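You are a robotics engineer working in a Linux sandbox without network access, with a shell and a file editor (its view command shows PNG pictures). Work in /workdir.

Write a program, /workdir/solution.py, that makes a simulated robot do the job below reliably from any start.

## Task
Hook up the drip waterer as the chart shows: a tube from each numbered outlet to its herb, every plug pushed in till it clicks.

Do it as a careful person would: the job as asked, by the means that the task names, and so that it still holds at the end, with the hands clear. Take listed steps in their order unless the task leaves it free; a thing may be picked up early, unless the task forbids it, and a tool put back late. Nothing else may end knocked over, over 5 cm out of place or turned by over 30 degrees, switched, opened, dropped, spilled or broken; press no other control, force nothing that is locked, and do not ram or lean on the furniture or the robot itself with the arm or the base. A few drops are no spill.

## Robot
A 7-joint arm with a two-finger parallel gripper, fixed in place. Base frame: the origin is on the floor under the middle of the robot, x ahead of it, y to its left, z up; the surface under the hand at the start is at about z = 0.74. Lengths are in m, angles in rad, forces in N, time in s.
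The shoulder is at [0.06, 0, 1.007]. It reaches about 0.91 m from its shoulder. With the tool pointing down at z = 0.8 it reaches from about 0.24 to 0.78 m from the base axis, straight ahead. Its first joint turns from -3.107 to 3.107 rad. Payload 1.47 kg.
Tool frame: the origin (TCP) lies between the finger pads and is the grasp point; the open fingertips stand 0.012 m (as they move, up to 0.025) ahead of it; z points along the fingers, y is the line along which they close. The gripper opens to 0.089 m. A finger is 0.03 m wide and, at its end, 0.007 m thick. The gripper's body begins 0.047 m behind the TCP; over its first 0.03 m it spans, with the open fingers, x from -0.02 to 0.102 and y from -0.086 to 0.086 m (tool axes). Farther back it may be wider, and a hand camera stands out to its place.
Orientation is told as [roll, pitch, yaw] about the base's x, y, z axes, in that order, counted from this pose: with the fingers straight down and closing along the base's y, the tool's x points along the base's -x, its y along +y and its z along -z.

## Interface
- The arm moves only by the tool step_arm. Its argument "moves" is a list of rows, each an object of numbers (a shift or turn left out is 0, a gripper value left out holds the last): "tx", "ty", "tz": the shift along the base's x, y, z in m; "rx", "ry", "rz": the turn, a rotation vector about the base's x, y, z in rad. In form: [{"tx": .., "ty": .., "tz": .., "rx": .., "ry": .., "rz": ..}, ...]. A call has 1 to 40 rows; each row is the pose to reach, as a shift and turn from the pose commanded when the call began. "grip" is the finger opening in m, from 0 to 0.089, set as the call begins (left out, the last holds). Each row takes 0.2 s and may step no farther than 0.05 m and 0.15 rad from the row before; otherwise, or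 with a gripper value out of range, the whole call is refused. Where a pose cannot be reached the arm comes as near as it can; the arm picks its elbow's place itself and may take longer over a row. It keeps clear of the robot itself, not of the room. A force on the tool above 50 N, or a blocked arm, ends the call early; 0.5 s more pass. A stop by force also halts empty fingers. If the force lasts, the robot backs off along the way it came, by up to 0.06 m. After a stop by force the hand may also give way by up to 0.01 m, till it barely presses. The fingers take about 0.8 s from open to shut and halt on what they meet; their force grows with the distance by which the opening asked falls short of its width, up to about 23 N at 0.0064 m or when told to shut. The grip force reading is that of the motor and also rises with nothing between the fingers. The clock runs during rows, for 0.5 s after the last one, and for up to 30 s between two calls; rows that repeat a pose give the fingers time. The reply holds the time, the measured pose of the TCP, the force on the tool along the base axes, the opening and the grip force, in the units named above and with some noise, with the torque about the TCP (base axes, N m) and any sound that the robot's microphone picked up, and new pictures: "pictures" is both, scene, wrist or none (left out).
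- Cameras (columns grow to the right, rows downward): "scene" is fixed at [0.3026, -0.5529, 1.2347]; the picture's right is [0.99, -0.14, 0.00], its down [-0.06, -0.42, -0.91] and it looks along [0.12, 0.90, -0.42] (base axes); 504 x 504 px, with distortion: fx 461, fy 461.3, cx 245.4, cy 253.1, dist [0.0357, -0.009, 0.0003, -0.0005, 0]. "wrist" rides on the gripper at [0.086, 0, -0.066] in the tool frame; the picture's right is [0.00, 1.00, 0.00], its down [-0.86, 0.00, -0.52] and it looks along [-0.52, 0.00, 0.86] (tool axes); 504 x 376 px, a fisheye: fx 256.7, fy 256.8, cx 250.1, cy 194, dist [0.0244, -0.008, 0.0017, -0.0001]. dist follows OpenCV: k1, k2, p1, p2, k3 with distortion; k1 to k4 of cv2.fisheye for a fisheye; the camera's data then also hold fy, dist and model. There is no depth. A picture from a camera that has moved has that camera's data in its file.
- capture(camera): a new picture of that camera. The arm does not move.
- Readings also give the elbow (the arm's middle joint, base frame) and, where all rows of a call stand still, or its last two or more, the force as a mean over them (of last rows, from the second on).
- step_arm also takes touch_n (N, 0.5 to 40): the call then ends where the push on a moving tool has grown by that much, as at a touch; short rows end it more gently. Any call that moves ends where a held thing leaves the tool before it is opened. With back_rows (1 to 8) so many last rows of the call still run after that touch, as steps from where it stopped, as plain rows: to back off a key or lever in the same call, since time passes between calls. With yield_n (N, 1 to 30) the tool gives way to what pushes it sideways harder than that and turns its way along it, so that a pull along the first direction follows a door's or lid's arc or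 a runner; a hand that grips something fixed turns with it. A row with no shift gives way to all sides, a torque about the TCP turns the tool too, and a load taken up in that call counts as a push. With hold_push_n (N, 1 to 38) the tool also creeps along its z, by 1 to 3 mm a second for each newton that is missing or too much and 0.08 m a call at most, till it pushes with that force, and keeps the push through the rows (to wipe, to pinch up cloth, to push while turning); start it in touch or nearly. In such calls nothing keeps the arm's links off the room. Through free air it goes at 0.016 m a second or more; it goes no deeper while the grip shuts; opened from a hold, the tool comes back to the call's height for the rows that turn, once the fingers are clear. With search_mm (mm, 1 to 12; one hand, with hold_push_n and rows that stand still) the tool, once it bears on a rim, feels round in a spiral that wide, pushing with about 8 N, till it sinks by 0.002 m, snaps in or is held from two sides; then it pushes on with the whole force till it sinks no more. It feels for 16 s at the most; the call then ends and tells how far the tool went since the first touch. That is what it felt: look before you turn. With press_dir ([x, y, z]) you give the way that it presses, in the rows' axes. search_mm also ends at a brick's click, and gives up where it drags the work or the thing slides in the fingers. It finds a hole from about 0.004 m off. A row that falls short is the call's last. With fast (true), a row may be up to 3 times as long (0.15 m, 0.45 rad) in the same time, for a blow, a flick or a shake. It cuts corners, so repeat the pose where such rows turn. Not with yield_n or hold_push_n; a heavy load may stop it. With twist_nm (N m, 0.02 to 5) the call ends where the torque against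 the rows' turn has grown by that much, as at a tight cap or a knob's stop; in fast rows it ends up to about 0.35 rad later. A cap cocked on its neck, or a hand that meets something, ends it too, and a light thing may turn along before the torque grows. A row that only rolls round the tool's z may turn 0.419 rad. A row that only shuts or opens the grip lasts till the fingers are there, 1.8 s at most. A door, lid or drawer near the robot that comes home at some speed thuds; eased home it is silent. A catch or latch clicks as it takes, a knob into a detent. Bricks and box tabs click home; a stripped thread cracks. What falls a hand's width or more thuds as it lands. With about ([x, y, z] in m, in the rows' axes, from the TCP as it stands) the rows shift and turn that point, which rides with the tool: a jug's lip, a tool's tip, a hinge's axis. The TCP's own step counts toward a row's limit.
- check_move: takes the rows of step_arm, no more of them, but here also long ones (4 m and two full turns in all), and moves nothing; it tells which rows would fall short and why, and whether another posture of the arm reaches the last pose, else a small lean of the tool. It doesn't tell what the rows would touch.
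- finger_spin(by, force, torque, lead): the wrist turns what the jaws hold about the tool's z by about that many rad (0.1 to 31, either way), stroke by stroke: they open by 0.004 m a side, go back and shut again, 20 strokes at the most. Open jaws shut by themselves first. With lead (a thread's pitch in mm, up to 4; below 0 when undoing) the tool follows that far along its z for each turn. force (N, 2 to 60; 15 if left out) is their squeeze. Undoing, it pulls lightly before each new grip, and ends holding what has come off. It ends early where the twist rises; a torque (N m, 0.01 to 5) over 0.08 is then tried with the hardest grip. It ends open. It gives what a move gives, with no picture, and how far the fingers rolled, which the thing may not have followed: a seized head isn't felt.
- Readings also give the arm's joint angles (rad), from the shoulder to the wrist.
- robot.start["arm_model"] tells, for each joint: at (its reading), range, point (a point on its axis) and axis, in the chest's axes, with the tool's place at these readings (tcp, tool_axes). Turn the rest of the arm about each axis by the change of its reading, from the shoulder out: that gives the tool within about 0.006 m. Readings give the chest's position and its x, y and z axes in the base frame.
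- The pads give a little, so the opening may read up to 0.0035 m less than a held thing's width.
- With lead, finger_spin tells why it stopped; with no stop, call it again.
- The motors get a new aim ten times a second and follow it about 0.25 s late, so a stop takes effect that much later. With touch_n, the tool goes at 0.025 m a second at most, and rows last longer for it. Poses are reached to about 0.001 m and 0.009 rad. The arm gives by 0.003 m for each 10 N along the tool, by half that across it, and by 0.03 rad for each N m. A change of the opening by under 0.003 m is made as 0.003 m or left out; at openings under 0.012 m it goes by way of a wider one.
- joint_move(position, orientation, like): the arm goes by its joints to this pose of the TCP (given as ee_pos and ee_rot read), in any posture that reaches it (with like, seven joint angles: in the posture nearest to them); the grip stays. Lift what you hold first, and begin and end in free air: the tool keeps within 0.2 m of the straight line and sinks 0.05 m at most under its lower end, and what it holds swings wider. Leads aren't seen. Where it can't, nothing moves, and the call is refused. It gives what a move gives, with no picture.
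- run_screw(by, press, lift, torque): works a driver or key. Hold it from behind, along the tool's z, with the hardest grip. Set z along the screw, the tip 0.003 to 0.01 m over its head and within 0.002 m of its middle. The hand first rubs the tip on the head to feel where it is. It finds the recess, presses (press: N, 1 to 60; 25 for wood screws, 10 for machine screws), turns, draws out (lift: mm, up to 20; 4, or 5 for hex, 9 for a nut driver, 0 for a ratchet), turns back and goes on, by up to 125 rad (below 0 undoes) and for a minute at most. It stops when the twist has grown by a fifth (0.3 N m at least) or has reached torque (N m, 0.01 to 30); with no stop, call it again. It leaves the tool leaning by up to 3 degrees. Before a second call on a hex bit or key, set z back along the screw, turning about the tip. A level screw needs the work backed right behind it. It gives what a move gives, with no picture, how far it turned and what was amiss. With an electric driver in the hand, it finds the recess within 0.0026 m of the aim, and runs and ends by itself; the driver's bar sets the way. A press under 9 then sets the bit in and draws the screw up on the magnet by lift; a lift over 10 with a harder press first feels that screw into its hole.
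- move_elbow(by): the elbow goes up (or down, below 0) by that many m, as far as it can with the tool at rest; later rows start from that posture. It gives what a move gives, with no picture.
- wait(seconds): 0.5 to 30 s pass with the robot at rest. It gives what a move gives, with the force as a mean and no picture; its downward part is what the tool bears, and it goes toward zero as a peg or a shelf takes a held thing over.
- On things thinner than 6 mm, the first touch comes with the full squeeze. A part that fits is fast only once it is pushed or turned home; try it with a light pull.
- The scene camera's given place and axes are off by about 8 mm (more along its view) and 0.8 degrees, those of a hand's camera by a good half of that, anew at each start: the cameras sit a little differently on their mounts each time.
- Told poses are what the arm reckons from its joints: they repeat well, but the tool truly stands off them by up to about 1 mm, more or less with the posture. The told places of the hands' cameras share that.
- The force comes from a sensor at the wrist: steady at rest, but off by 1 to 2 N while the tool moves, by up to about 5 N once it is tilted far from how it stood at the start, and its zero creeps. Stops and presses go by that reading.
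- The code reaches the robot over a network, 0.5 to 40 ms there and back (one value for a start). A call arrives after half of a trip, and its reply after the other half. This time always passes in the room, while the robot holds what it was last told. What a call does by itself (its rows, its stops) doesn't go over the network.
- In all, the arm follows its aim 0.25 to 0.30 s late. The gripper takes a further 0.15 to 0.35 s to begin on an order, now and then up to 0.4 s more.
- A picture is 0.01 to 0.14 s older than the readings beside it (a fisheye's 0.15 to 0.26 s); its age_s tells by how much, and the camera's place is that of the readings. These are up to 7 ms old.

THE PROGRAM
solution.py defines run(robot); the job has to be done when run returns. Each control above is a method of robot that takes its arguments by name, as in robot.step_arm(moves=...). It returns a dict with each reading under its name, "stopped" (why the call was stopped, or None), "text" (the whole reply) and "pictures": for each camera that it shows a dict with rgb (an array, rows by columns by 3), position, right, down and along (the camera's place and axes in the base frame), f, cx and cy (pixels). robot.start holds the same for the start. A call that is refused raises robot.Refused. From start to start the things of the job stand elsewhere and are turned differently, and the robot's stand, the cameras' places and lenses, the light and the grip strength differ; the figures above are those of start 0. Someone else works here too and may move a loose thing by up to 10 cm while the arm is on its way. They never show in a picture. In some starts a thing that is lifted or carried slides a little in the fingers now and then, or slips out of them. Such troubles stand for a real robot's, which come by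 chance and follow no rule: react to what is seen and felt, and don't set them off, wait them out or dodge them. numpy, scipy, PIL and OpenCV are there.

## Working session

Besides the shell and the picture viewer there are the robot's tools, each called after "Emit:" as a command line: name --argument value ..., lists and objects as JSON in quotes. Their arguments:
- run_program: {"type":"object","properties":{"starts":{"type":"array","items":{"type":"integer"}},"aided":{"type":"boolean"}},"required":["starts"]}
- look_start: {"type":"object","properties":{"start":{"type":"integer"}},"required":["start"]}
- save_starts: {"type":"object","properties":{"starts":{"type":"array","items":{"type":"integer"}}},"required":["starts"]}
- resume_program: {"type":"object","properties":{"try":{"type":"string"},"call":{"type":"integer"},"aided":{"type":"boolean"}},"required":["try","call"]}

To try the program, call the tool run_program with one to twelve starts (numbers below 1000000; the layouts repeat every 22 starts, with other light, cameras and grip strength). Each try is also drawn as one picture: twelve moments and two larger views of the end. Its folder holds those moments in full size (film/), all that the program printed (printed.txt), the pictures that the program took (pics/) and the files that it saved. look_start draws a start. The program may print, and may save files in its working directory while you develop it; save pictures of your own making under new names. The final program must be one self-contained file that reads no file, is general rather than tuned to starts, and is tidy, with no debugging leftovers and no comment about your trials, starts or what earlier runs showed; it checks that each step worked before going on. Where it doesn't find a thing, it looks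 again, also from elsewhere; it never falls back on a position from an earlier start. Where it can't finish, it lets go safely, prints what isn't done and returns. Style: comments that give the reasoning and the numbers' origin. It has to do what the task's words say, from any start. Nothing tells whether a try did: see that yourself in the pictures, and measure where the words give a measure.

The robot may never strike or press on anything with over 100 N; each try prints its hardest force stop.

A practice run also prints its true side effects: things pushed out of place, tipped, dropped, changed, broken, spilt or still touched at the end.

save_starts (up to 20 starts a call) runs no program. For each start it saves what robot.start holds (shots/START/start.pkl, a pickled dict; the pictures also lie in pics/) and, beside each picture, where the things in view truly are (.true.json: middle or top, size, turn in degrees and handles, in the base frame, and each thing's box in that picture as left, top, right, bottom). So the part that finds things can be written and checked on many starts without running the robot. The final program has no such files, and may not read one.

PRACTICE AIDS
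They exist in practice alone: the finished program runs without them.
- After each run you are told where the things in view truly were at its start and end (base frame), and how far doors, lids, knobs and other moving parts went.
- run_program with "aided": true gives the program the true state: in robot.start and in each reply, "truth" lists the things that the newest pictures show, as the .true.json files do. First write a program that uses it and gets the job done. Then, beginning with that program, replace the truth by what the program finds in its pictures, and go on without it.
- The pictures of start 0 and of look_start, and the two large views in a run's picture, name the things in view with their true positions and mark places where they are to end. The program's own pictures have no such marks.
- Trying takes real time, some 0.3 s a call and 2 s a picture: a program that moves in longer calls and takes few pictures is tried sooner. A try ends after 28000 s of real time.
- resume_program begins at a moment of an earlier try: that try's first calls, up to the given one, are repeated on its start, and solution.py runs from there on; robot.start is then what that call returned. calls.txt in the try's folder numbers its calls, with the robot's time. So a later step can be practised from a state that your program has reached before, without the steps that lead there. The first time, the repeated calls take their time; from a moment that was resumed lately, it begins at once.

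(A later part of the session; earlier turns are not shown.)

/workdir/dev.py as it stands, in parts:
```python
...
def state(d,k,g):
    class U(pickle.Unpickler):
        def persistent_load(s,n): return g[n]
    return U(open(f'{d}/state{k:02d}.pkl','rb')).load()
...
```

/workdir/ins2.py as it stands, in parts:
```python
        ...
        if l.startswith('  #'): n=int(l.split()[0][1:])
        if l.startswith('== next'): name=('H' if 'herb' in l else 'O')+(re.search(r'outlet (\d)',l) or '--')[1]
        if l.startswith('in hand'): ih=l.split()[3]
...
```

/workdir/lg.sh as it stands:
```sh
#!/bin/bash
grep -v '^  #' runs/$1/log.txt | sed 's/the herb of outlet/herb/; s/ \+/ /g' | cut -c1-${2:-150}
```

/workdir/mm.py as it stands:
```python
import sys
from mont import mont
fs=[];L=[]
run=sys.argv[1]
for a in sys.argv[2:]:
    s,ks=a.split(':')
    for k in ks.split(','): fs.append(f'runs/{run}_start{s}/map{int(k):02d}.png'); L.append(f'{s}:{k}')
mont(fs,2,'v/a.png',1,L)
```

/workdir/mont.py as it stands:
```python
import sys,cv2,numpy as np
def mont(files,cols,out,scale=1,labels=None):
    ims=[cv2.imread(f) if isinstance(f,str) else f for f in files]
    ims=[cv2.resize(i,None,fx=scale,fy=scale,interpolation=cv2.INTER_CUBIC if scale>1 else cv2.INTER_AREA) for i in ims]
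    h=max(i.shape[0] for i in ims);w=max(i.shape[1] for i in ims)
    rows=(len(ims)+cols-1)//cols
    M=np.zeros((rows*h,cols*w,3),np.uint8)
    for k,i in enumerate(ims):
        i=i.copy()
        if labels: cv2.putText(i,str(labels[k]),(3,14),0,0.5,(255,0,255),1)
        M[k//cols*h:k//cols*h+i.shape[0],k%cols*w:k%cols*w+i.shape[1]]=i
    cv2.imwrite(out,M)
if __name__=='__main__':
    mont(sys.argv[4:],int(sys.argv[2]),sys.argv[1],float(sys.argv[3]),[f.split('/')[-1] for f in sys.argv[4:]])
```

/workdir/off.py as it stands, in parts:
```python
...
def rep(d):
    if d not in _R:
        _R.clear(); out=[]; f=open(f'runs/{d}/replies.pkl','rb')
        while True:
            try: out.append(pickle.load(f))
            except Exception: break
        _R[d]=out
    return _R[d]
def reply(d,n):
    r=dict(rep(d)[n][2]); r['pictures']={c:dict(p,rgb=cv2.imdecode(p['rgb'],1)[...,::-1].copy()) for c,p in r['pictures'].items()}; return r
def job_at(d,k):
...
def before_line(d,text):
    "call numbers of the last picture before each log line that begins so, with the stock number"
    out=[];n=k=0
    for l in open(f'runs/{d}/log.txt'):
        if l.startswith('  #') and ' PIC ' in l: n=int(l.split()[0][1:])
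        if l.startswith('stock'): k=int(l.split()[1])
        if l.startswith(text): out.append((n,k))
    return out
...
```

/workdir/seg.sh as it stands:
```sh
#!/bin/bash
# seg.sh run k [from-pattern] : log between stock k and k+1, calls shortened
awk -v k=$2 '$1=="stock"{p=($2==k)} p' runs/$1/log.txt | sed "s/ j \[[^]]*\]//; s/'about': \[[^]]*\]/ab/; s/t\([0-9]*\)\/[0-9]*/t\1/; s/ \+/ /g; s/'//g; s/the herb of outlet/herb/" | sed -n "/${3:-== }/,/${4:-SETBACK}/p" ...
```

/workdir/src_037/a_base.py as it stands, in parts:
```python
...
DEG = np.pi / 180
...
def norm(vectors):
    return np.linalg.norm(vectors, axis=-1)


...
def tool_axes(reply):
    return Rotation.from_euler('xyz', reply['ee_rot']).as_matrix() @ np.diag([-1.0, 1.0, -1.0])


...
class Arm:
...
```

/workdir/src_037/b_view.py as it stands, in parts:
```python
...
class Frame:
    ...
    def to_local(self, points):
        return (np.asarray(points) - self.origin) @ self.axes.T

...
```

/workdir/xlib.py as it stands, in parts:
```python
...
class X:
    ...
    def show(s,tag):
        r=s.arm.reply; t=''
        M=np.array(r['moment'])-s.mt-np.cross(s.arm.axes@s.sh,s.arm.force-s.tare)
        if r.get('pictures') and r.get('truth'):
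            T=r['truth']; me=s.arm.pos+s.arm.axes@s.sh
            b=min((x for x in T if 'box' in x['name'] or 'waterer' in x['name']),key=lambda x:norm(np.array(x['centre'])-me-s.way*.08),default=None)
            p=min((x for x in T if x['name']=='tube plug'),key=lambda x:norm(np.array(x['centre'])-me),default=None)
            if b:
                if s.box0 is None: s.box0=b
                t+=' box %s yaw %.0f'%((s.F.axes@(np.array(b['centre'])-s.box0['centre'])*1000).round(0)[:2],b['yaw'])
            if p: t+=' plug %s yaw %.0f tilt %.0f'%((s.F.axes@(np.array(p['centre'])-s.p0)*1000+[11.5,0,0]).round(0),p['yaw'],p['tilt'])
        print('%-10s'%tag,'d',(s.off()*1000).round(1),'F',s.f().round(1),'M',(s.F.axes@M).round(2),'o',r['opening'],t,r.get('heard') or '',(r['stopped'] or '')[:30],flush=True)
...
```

```bash
cd /workdir && cat > crop.py <<'EOF'
import sys
from off import *
# crop.py run:n,n,n ... -> v/a.png of the lower middle of wrist pictures
fs=[];L=[]
for a in sys.argv[1:]:
    d,ns=a.split(':')
    for n in ns.split(','):
        r=reply(d,int(n)); im=r['pictures']['wrist']['rgb'][...,::-1][130:376,130:376]
        im=np.clip(255*(im/255.)**0.7,0,255).astype(np.uint8)
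        f=f'v/t{len(fs)}.png'; cv2.imwrite(f,cv2.resize(im,None,fx=1.5,fy=1.5,interpolation=cv2.INTER_CUBIC)); fs.append(f); L.append(f'{d[-2:]}:{n}')
        T=[t for t in r.get('truth') or [] if t['name']=='tube plug']
        if T:
            t=min(T,key=lambda t:norm(np.array(t['centre'])-r['ee_pos'])); print(d,n,'plug in tool',((np.array(t['centre'])-r['ee_pos'])@tool_axes(r)*1000).round(1),{k:v for k,v in t.items() if k not in('name','centre','box')})
mont(fs,4,'v/a.png',1,L)
EOF
./seg.sh 037_start44 6 '^grip' '^enter' | cut -c1-110; python crop.py 037_start44:154,155,165 037_start46:150,151,161
```

```text
grip 0.0148
 #181 step n21 {touch_n: 8} PIC t613 [0.3786, 0.0529, 0.873] F [0.0, -0.2, 0.0] o 0.0148 
in hand 0.42 -0.9 -0.2
cube 0.21 [ 1.8 -0.7]
 #182 step n5 {touch_n: 6} PIC t616 [0.4204, 0.0473, 0.8518] F [-0.2, -0.1, 0.0] o 0.0148 
cube 0.38 [-2.2 0.3]
 #183 step n5 {touch_n: 4} t617 [0.4313, 0.0457, 0.8531] F [-0.1, 0.1, 0.1] o 0.0148 
 #184 step n35 {touch_n: 1} t625 [0.4313, 0.0454, 0.8372] F [-0.1, 0.1, 0.4] o 0.0144 stopped in row 34: the f
felt -7.2
 #185 step n3 {touch_n: 1} t626 [0.4314, 0.0455, 0.8372] F [-0.2, 0.2, 0.4] o 0.0144 stopped in row 3: the for
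felt -7.2
 #186 step n9 t628 [0.4195, 0.0472, 0.8227] F [-2.4, 0.3, 1.3] o 0.0144 
 #187 step n34 {ab} t636 [0.4305, 0.0466, 0.8219] F [-5.3, 1.5, -0.7] o 0.0144 
enter [-6. 0.7 -0.6] [-3.3 0.8 -1.9]
037_start44 154 plug in tool [ 8.6 -0.2 26.7] {'size': [0.015, 0.015, 0.047], 'yaw': 84.0, 'tilt': 90, 'foot_top_z': [0.836, 0.853]}
037_start44 155 plug in tool [ 8.5 -0.7 26.3] {'size': [0.015, 0.015, 0.047], 'yaw': 84.0, 'tilt': 90, 'foot_top_z': [0.816, 0.833]}
037_start44 165 plug in tool [45.4 -2.  88. ] {'size': [0.015, 0.015, 0.047], 'yaw': 160.0, 'tilt': 109, 'foot_top_z': [0.779, 0.81]}
037_start46 150 plug in tool [ 7.5  0.3 27. ] {'size': [0.015, 0.015, 0.047], 'yaw': 92.0, 'tilt': 90, 'foot_top_z': [0.836, 0.853]}
037_start46 151 plug in tool [ 7.8  0.5 27.4] {'size': [0.015, 0.015, 0.047], 'yaw': 95.0, 'tilt': 91, 'foot_top_z': [0.815, 0.833]}
037_start46 161 plug in tool [44.6  0.8 90.1] {'size': [0.015, 0.015, 0.047], 'yaw': 142.0, 'tilt': 115, 'foot_top_z': [0.774, 0.811]}
```

View /workdir/v/a.png

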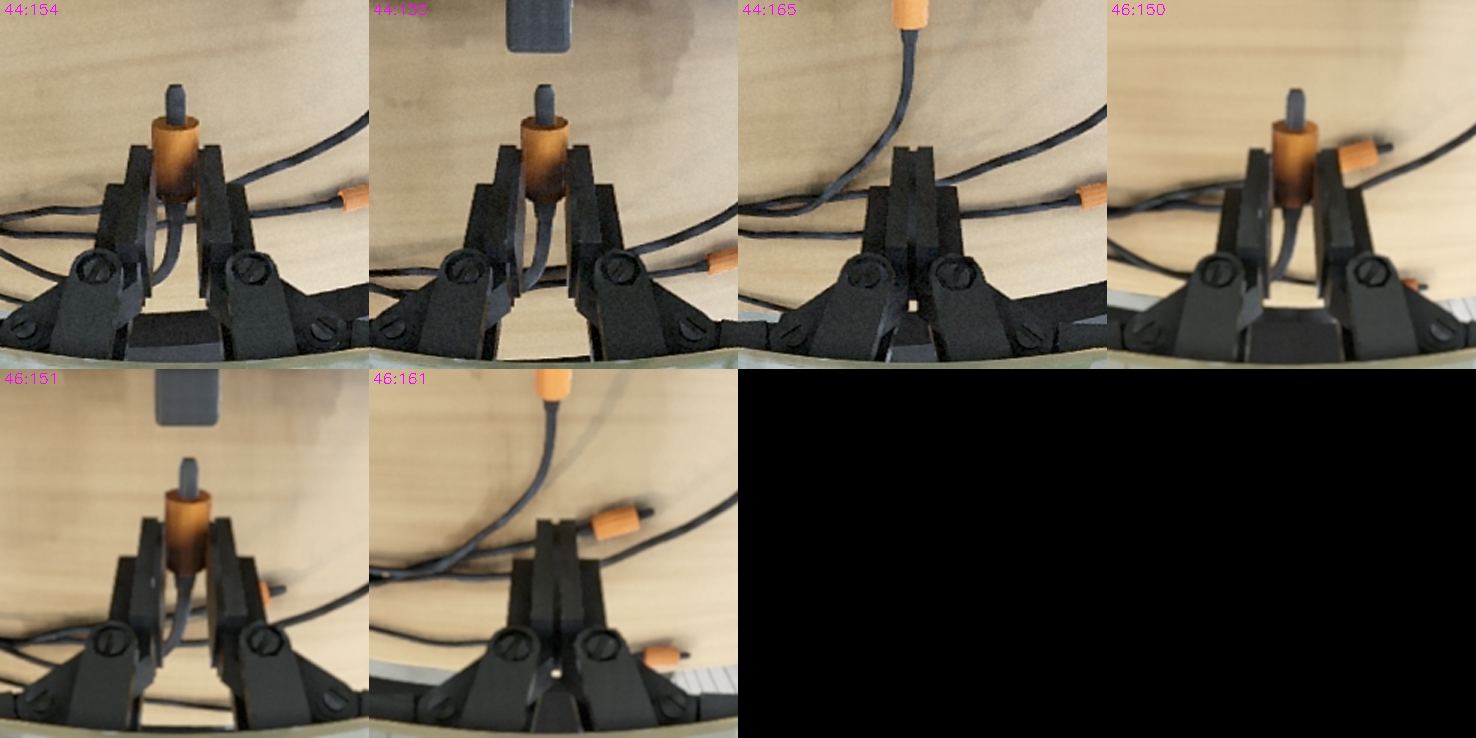

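```bash
cd /workdir && cat > ins3.py <<'EOF'
import sys,re
from off import *
for d in sys.argv[1:]:
    R=rep(d); name='';n=0;out=[];pic=0
    for l in open(f'runs/{d}/log.txt'):
        if l.startswith('  #'):
            n=int(l.split()[0][1:])
            if ' PIC ' in l: pic=n
        if l.startswith('== next'): name=('H' if 'herb' in l else 'O')+(re.search(r'outlet (\d)',l) or '--')[1]
        if l.startswith('grip'): g=R[n][2]['ee_pos'][2]
        if l.startswith('felt'): fe=l.split()[1]
        if l.startswith('enter'):
            r=R[pic][2]; p=Arm(type('R',(),dict(start=r))()).pose
            t=min([t for t in r.get('truth') or [] if t['name']=='tube plug'],key=lambda t:norm(np.array(t['centre'])-r['ee_pos']),default=None)
            c=(np.array(t['centre'])-r['ee_pos'])@tool_axes(r)*1000 if t else np.zeros(3)
            deep=(25-c[2])*np.cos(p.lean)+(c[0]+15)*np.sin(p.lean)
            out.append('%s g%.1f d%.1f t%s'%(name,(g-.74)*1000,deep,t and t['tilt']-90))
        if l.startswith('twist') and R[n][2]['opening']<.005 and not out[-1].endswith('X'): out[-1]+=' XXX'
    print(d[-2:],' | '.join(out))
EOF
python ins3.py 037_start{44,45,46,47,58,60,62,63,64}; ./seg.sh 037_start46 5 '^close' '^grip'
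```

```text
44 H4 g29.0 d6.0 t0 | O4 g29.4 d6.4 t0 | H3 g29.1 d6.1 t0 | O3 g29.1 d7.3 t4 | H2 g31.4 d4.7 t0 XXX | H2 g31.1 d5.8 t4 | O2 g29.1 d6.2 t1 | H1 g29.4 d6.4 t0 | O1 g29.4 d8.4 t6 | H5 g29.3 d7.3 t-3 | O5 g29.2 d5.6 t0
45 H4 g29.3 d5.9 t0 | O4 g29.4 d6.8 t-1 | H3 g29.6 d5.7 t0 | O3 g29.5 d5.6 t0 | H2 g31.2 d3.5 t1 XXX | H2 g28.5 d8.4 t3 | O2 g29.3 d6.2 t1 | H1 g29.4 d7.2 t1 | O1 g31.2 d4.2 t4 XXX | O1 g29.5 d7.8 t-10 | H5 g31.3 d5.0 t5 XXX
46 H4 g29.7 d5.6 t0 | O4 g29.9 d5.0 t0 | H3 g29.9 d6.1 t0 | O3 g29.5 d5.7 t0 | H2 g31.7 d3.7 t1 XXX | H2 g29.8 d6.0 t0 | O2 g30.0 d5.7 t1 | H5 g31.8 d4.3 t3 | O5 g30.5 d5.8 t0 | H1 g29.9 d6.2 t0 | O1 g29.2 d8.5 t7
47 H4 g29.4 d5.9 t0 | O4 g29.4 d6.6 t0 | H2 g29.3 d5.7 t0 | O2 g29.2 d6.6 t0 | H3 g29.5 d6.5 t0 | O3 g29.1 d6.6 t-2 | H1 g29.4 d6.8 t2 | O1 g29.2 d6.8 t3 | H5 g30.6 d5.6 t1 | O5 g30.5 d6.3 t0
58 H3 g29.8 d5.3 t1 | O3 g29.4 d6.3 t0 | H4 g29.2 d6.8 t5 | O4 g29.4 d6.7 t3 XXX
60 H4 g29.5 d5.1 t0 | O4 g29.7 d5.6 t1 | H3 g31.7 d4.1 t0 | O3 g29.3 d6.9 t1 | H2 g29.8 d5.8 t-1 | O2 g29.3 d5.9 t0 | H1 g29.6 d6.1 t1 | O1 g29.5 d6.0 t0 | H5 g29.6 d5.9 t-3 | O5 g29.8 d6.4 t0
62 H4 g29.2 d6.4 t0 | O4 g29.2 d6.7 t0 | H2 g29.3 d6.5 t0 | O2 g32.0 d4.1 t-1 | H3 g28.9 d7.0 t1 | O3 g29.0 d6.7 t4 | H1 g29.0 d6.2 t0 | O1 g29.2 d6.6 t0 | H5 g31.4 d4.3 t0 | O5 g29.4 d6.4 t0
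63 H4 g29.2 d6.1 t0 | O4 g29.3 d6.3 t0 | H2 g29.3 d6.4 t0 | O2 g29.4 d6.7 t0 | H3 g29.5 d5.9 t0 | O3 g29.5 d5.8 t0 | H1 g29.7 d6.4 t0 | O1 g30.0 d5.2 t0 | H5 g31.3 d4.0 t0 | O5 g29.2 d6.0 t0
64 H3 g29.9 d7.7 t3 | O3 g29.2 d6.0 t0 | H4 g29.3 d6.1 t0 | O4 g29.2 d6.8 t2 | H2 g30.5 d4.6 t-2 XXX
close 0.88 [-1.3 -0.7 -2. ] z 5.6 turn 1 pitch -6
free 0.03 True lean 15 roll 9 stretch 0.30
 #144 step n6 {grip: 0.021} t503 [0.4702, -0.0392, 0.8994] F [0.3, 0.2, -0.2] o 0.0212 
 #145 step n6 t505 [0.4734, -0.0401, 0.7825] F [0.1, 0.1, 0.0] o 0.0212 
 #146 step n11 {touch_n: 3} t507 [0.4753, -0.0404, 0.7708] F [0.1, 0.1, 0.5] o 0.0212 stopped in row 10: the force on the too
touch [ 0.3 -0.6 -0.4] True
 #147 step n1 t508 [0.4753, -0.0404, 0.7718] F [0.3, 0.1, -0.2] o 0.0212 
 #148 step n1 {grip: 0.0} t509 [0.4753, -0.0404, 0.7717] F [0.1, 0.2, -0.2] o 0.0148 
grip 0.0148
```

```bash
cd /workdir && ./seg.sh 037_start45 11 '^by top' SETB 112; ./seg.sh 037_start45 13 '^by top' SETB 112; ./seg.sh 037_start60 5 '^by top' SETB 112;  ./seg.sh 037_start47 6 '^in hand' SETB 112; python mm.py 037 45:11,13 58:6,9 60:5 47:6
```

```text
by top [-0.0808 0.0597 0. ] 29
 #330 step n2 {touch_n: 8} t1095 [0.3928, 0.3791, 0.7951] F [0.0, 0.0, -0.6] o 0.0143 
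 #331 step n9 {touch_n: 8} t1100 [0.3115, 0.4371, 0.7953] F [-0.3, -0.7, -0.9] o 0.0143 
 #332 step n2 {touch_n: 5} t1101 [0.3119, 0.4369, 0.7789] F [-0.2, -0.4, -0.6] o 0.0143 
 #333 step n4 {touch_n: 3} t1102 [0.3118, 0.4367, 0.7754] F [-0.2, -0.7, -0.1] o 0.0143 stopped in row 4: the fo
 #334 step n1 {grip: 0.021} t1104 [0.3119, 0.4368, 0.7755] F [-0.2, -0.1, -0.5] o 0.0205 
 #335 step n20 {touch_n: 5} t1108 [0.3118, 0.4292, 0.7743] F [-0.7, -0.1, -0.4] o 0.0205 
 #336 step n20 {touch_n: 5} t1113 [0.3128, 0.4217, 0.7725] F [-1.0, -0.3, -0.2] o 0.0205 
 #337 step n6 {touch_n: 3} t1114 [0.3139, 0.4217, 0.7683] F [-0.7, -0.2, -0.1] o 0.0205 stopped in row 6: the fo
touch [ 1. 0.1 -0.5] True
 #338 step n1 t1115 [0.3137, 0.4216, 0.7693] F [-0.9, -0.3, -0.3] o 0.0205 
 #339 step n1 {grip: 0.0} t1117 [0.3137, 0.4216, 0.7693] F [-1.0, -0.2, -0.3] o 0.0 
grip 0.0
SETBACK a plug could not be gripped anew
by top [0.0311 0.0523 0. ] -3
 #388 step n3 {touch_n: 8} t1227 [0.2947, 0.406, 0.7966] F [-0.1, 0.2, -0.4] o 0.0149 
 #389 step n4 {touch_n: 8} t1230 [0.3265, 0.4575, 0.796] F [-0.5, -0.5, -0.5] o 0.0149 
 #390 step n2 {touch_n: 5} t1232 [0.326, 0.4575, 0.7805] F [-0.3, -0.4, -0.6] o 0.0149 
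 #391 step n5 {touch_n: 3} t1233 [0.3267, 0.4577, 0.7721] F [-0.3, -0.6, -0.1] o 0.0149 
 #392 step n1 {grip: 0.021} t1234 [0.3267, 0.4578, 0.7722] F [-0.2, 0.0, -0.3] o 0.0205 
 #393 step n20 {touch_n: 5} t1239 [0.3145, 0.4321, 0.7729] F [-0.8, -0.4, -0.4] o 0.0205 
 #394 step n3 {touch_n: 5} t1240 [0.3135, 0.4283, 0.7725] F [-0.7, -0.2, -0.3] o 0.0205 
 #395 step n6 {touch_n: 3} t1242 [0.3138, 0.4288, 0.7683] F [-0.9, -0.3, -0.1] o 0.0205 stopped in row 5: the fo
touch [ 0.7 0.3 -0.5] True
 #396 step n1 t1242 [0.3126, 0.4286, 0.7694] F [-0.8, -0.3, -0.4] o 0.0205 
 #397 step n1 {grip: 0.0} t1244 [0.3126, 0.4286, 0.7694] F [-0.9, -0.3, -0.4] o 0.0 
grip 0.0
SETBACK a plug could not be gripped anew
by top [-0.0908 -0.0516 0. ] -29
 #147 step n3 {touch_n: 8} t518 [-0.0049, -0.3353, 0.7964] F [0.0, 0.6, -0.3] o 0.0144 
 #148 step n9 {touch_n: 8} t522 [-0.0421, -0.2761, 0.7986] F [0.2, -1.6, 0.3] o 0.0144 stopped in row 7: the for
 #149 step n2 {touch_n: 5} t523 [-0.0423, -0.2783, 0.7823] F [0.5, -4.7, 1.5] o 0.0144 
 #150 step n5 {touch_n: 3} t525 [-0.0423, -0.2804, 0.7733] F [0.4, -6.2, 2.9] o 0.0144 
 #151 step n1 {grip: 0.021} t527 [-0.0418, -0.2822, 0.7742] F [0.4, -1.8, 1.4] o 0.0205 
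 #152 step n20 {touch_n: 5} t530 [-0.0386, -0.2791, 0.7732] F [0.2, -2.1, 0.8] o 0.0209 stopped in row 9: the fo
SETBACK a plug could not be gripped anew
in hand 0.26 -3.6 1.4
 #181 step n5 {touch_n: 4} t637 [0.3555, 0.1182, 0.7718] F [-1.1, -0.2, 0.5] o 0.0144 
 #182 step n1 {grip: 0.021} t638 [0.3553, 0.1182, 0.7717] F [-1.0, -0.1, 0.5] o 0.0204 
 #183 step n1 {touch_n: 5} t639 [0.3538, 0.1211, 0.7724] F [-1.3, -0.5, 0.5] o 0.0204 
 #184 step n6 {touch_n: 3} t641 [0.3548, 0.1222, 0.7683] F [-0.8, -0.3, 1.3] o 0.0204 stopped in row 6: the forc
touch [ 0.5 0.5 -0.5] True
 #185 step n1 t642 [0.3548, 0.1218, 0.7693] F [-1.2, -0.5, 0.4] o 0.0204 
 #186 step n1 {grip: 0.0} t643 [0.3547, 0.1218, 0.7692] F [-1.2, -0.5, 0.6] o 0.0147 
grip 0.0147
 #187 step n5 PIC t645 [0.3544, 0.1219, 0.7895] F [-1.2, 0.1, 0.0] o 0.0147 
in hand 0.24 -0.6 1.6
 #188 step n19 {touch_n: 8} PIC t651 [0.3445, 0.176, 0.8644] F [0.3, -4.2, -1.3] o 0.0147 stopped in row 7: the 
 #189 step n1 {touch_n: 8} t652 [0.3445, 0.1751, 0.8736] F [1.1, -6.1, -2.5] o 0.0147 
 #190 step n1 {touch_n: 8} t653 [0.35, 0.1697, 0.8753] F [-0.6, -1.7, -0.7] o 0.0147 
 #191 step n10 {touch_n: 5} t657 [0.3503, 0.1699, 0.7793] F [-1.2, -1.1, 0.6] o 0.0147 
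 #192 step n5 {touch_n: 3} t659 [0.3501, 0.17, 0.7709] F [-0.7, -1.4, 0.9] o 0.0147 
SETBACK a tube caught on the way
```

View /workdir/v/a.png

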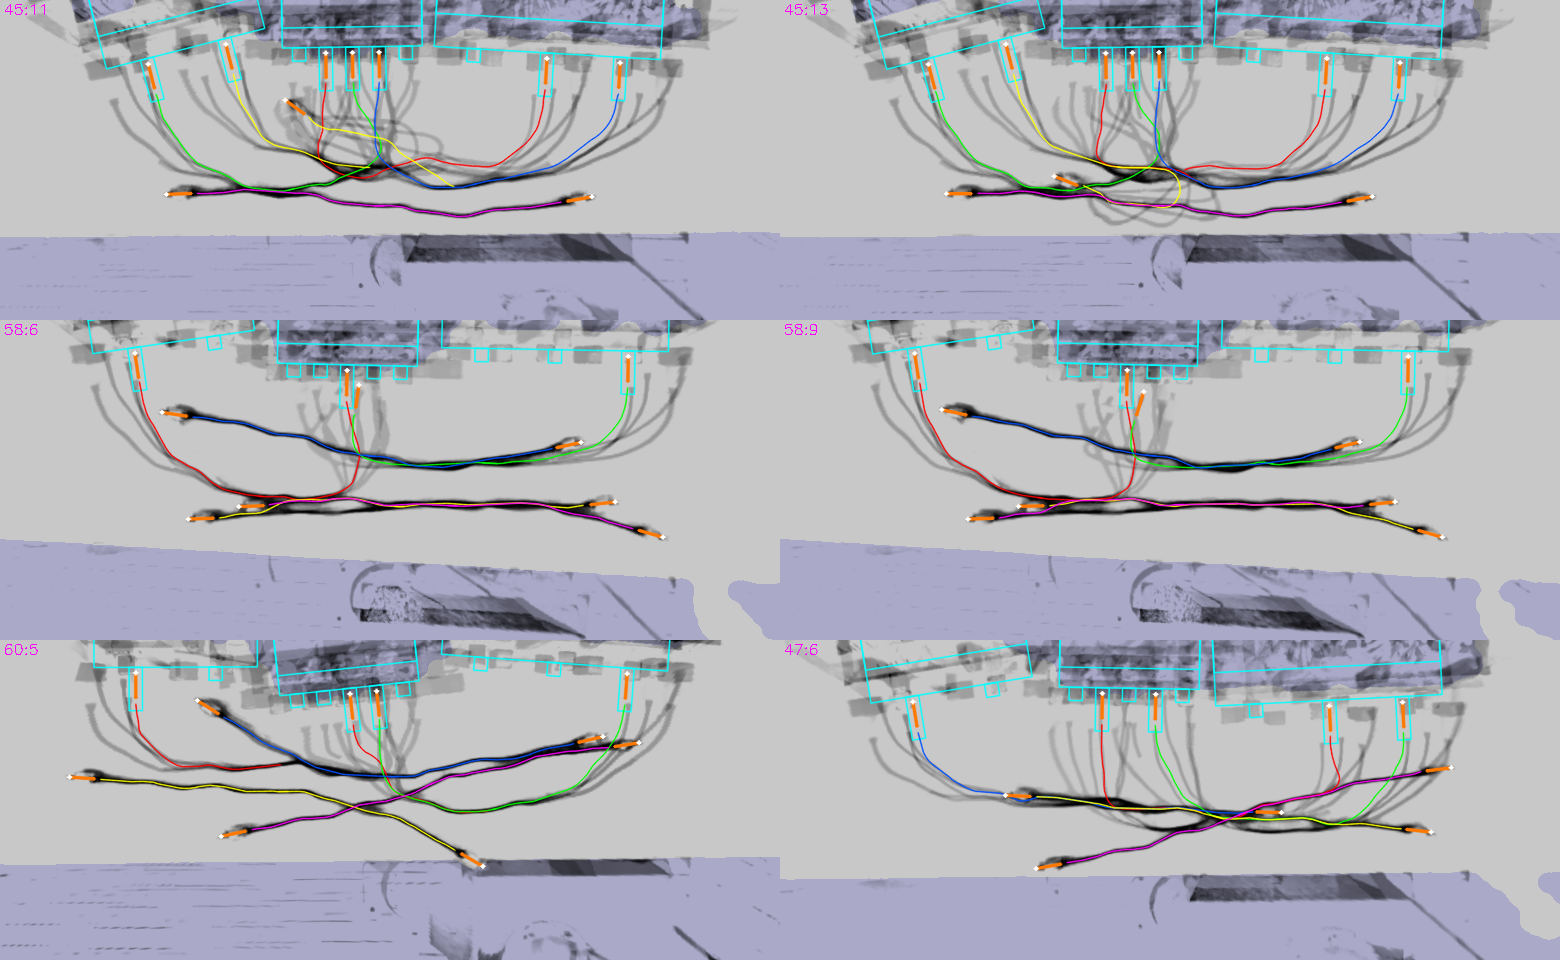

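```bash
cd /workdir && ./lg.sh 037_start58 | sed -n '/^stock 6/,$p' | grep '^touch\|^grip' | tr '\n' ';'; echo; ./lg.sh 037_start64 | sed -n '/^stock 5/,$p' | grep '^touch\|^grip\|^close' | head -14| tr '\n' ';'; echo; python - <<'EOF'
import re,glob,numpy as np
E=[];T=[]
for f in glob.glob('/workdir/runs/037*/log.txt'):
    for l in open(f):
        if l.startswith(('enter','twist')):
            v=[float(x) for x in re.findall(r'-?\d+\.\d*',l)]
            if v[3]<-2: (E if l[0]=='e' else T).append(v[:6])
for A in (E,T): A=np.array(A); print(len(A),A.mean(0).round(2),A.std(0).round(2))
EOF
python - <<'EOF'
from off import *
for d,k in (('037_start58',6),('037_start58',9),('037_start45',11),('037_start45',12),('037_start45',13),('037_start44',6),('037_start46',6)):
    s=state('runs/'+d,k,globals())
    print(d,k,[(s['row'].to_local(p.centre).round(3).tolist(),round(p.pitch/DEG)) for p in s['plugs'] if not p.socket and (p.centre[2]>.7495 or abs(p.pitch)>.2)])
EOF
```

```text
touch [0. 0.1 5.6] True;touch [ 0.9 -0.3 5.2] True;touch [ 0.4 -0. 4.9] True;touch [ 1.1 -0.4 4.9] True;touch [ 0.6 0.6 11. ] True;touch [0.4 0. 4.3] True;
close 0.63 [-0. 0.5 -2.1] z 3.1 turn -1 pitch -4;touch [ 2.9 -1.3 12.1] True;touch [-0.5 0.2 14.5] True;touch [ 1.2 -1. 12.6] True;touch [ 1.5 -0.2 11.3] True;close 0.87 [ 1. 0.6 -0.5] z 5.1 turn 1 pitch -1;touch [0.6 0.5 9.3] True;touch [-0.7 0.1 11.7] True;touch [ 0.8 -0.1 3.2] True;touch [0.6 0.6 9.1] True;touch [ 0.9 -0.1 11.7] True;touch [0.6 0.4 2.9] True;grip 0.0148;touch [ 0.8 -0.1 0.5] True;
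79 [-6.03  0.14 -0.37 -4.76 -0.27  0.74] [0.69 0.38 0.5  1.44 1.17 1.23]
364 [-2.74  0.19 -0.3  -6.09 -0.25  0.58] [2.17 0.44 0.9  1.32 0.86 1.14]
037_start58 6 [([-0.03, -0.016, 0.778], -26)]
037_start58 9 [([-0.041, -0.019, 0.792], -11)]
037_start45 11 [([-0.074, 0.073, 0.751], -19)]
037_start45 12 [([-0.15, 0.088, 0.75], -18)]
037_start45 13 []
037_start44 6 [([-0.039, -0.308, 0.791], 17)]
037_start46 6 [([-0.021, -0.295, 0.789], 21)]
```

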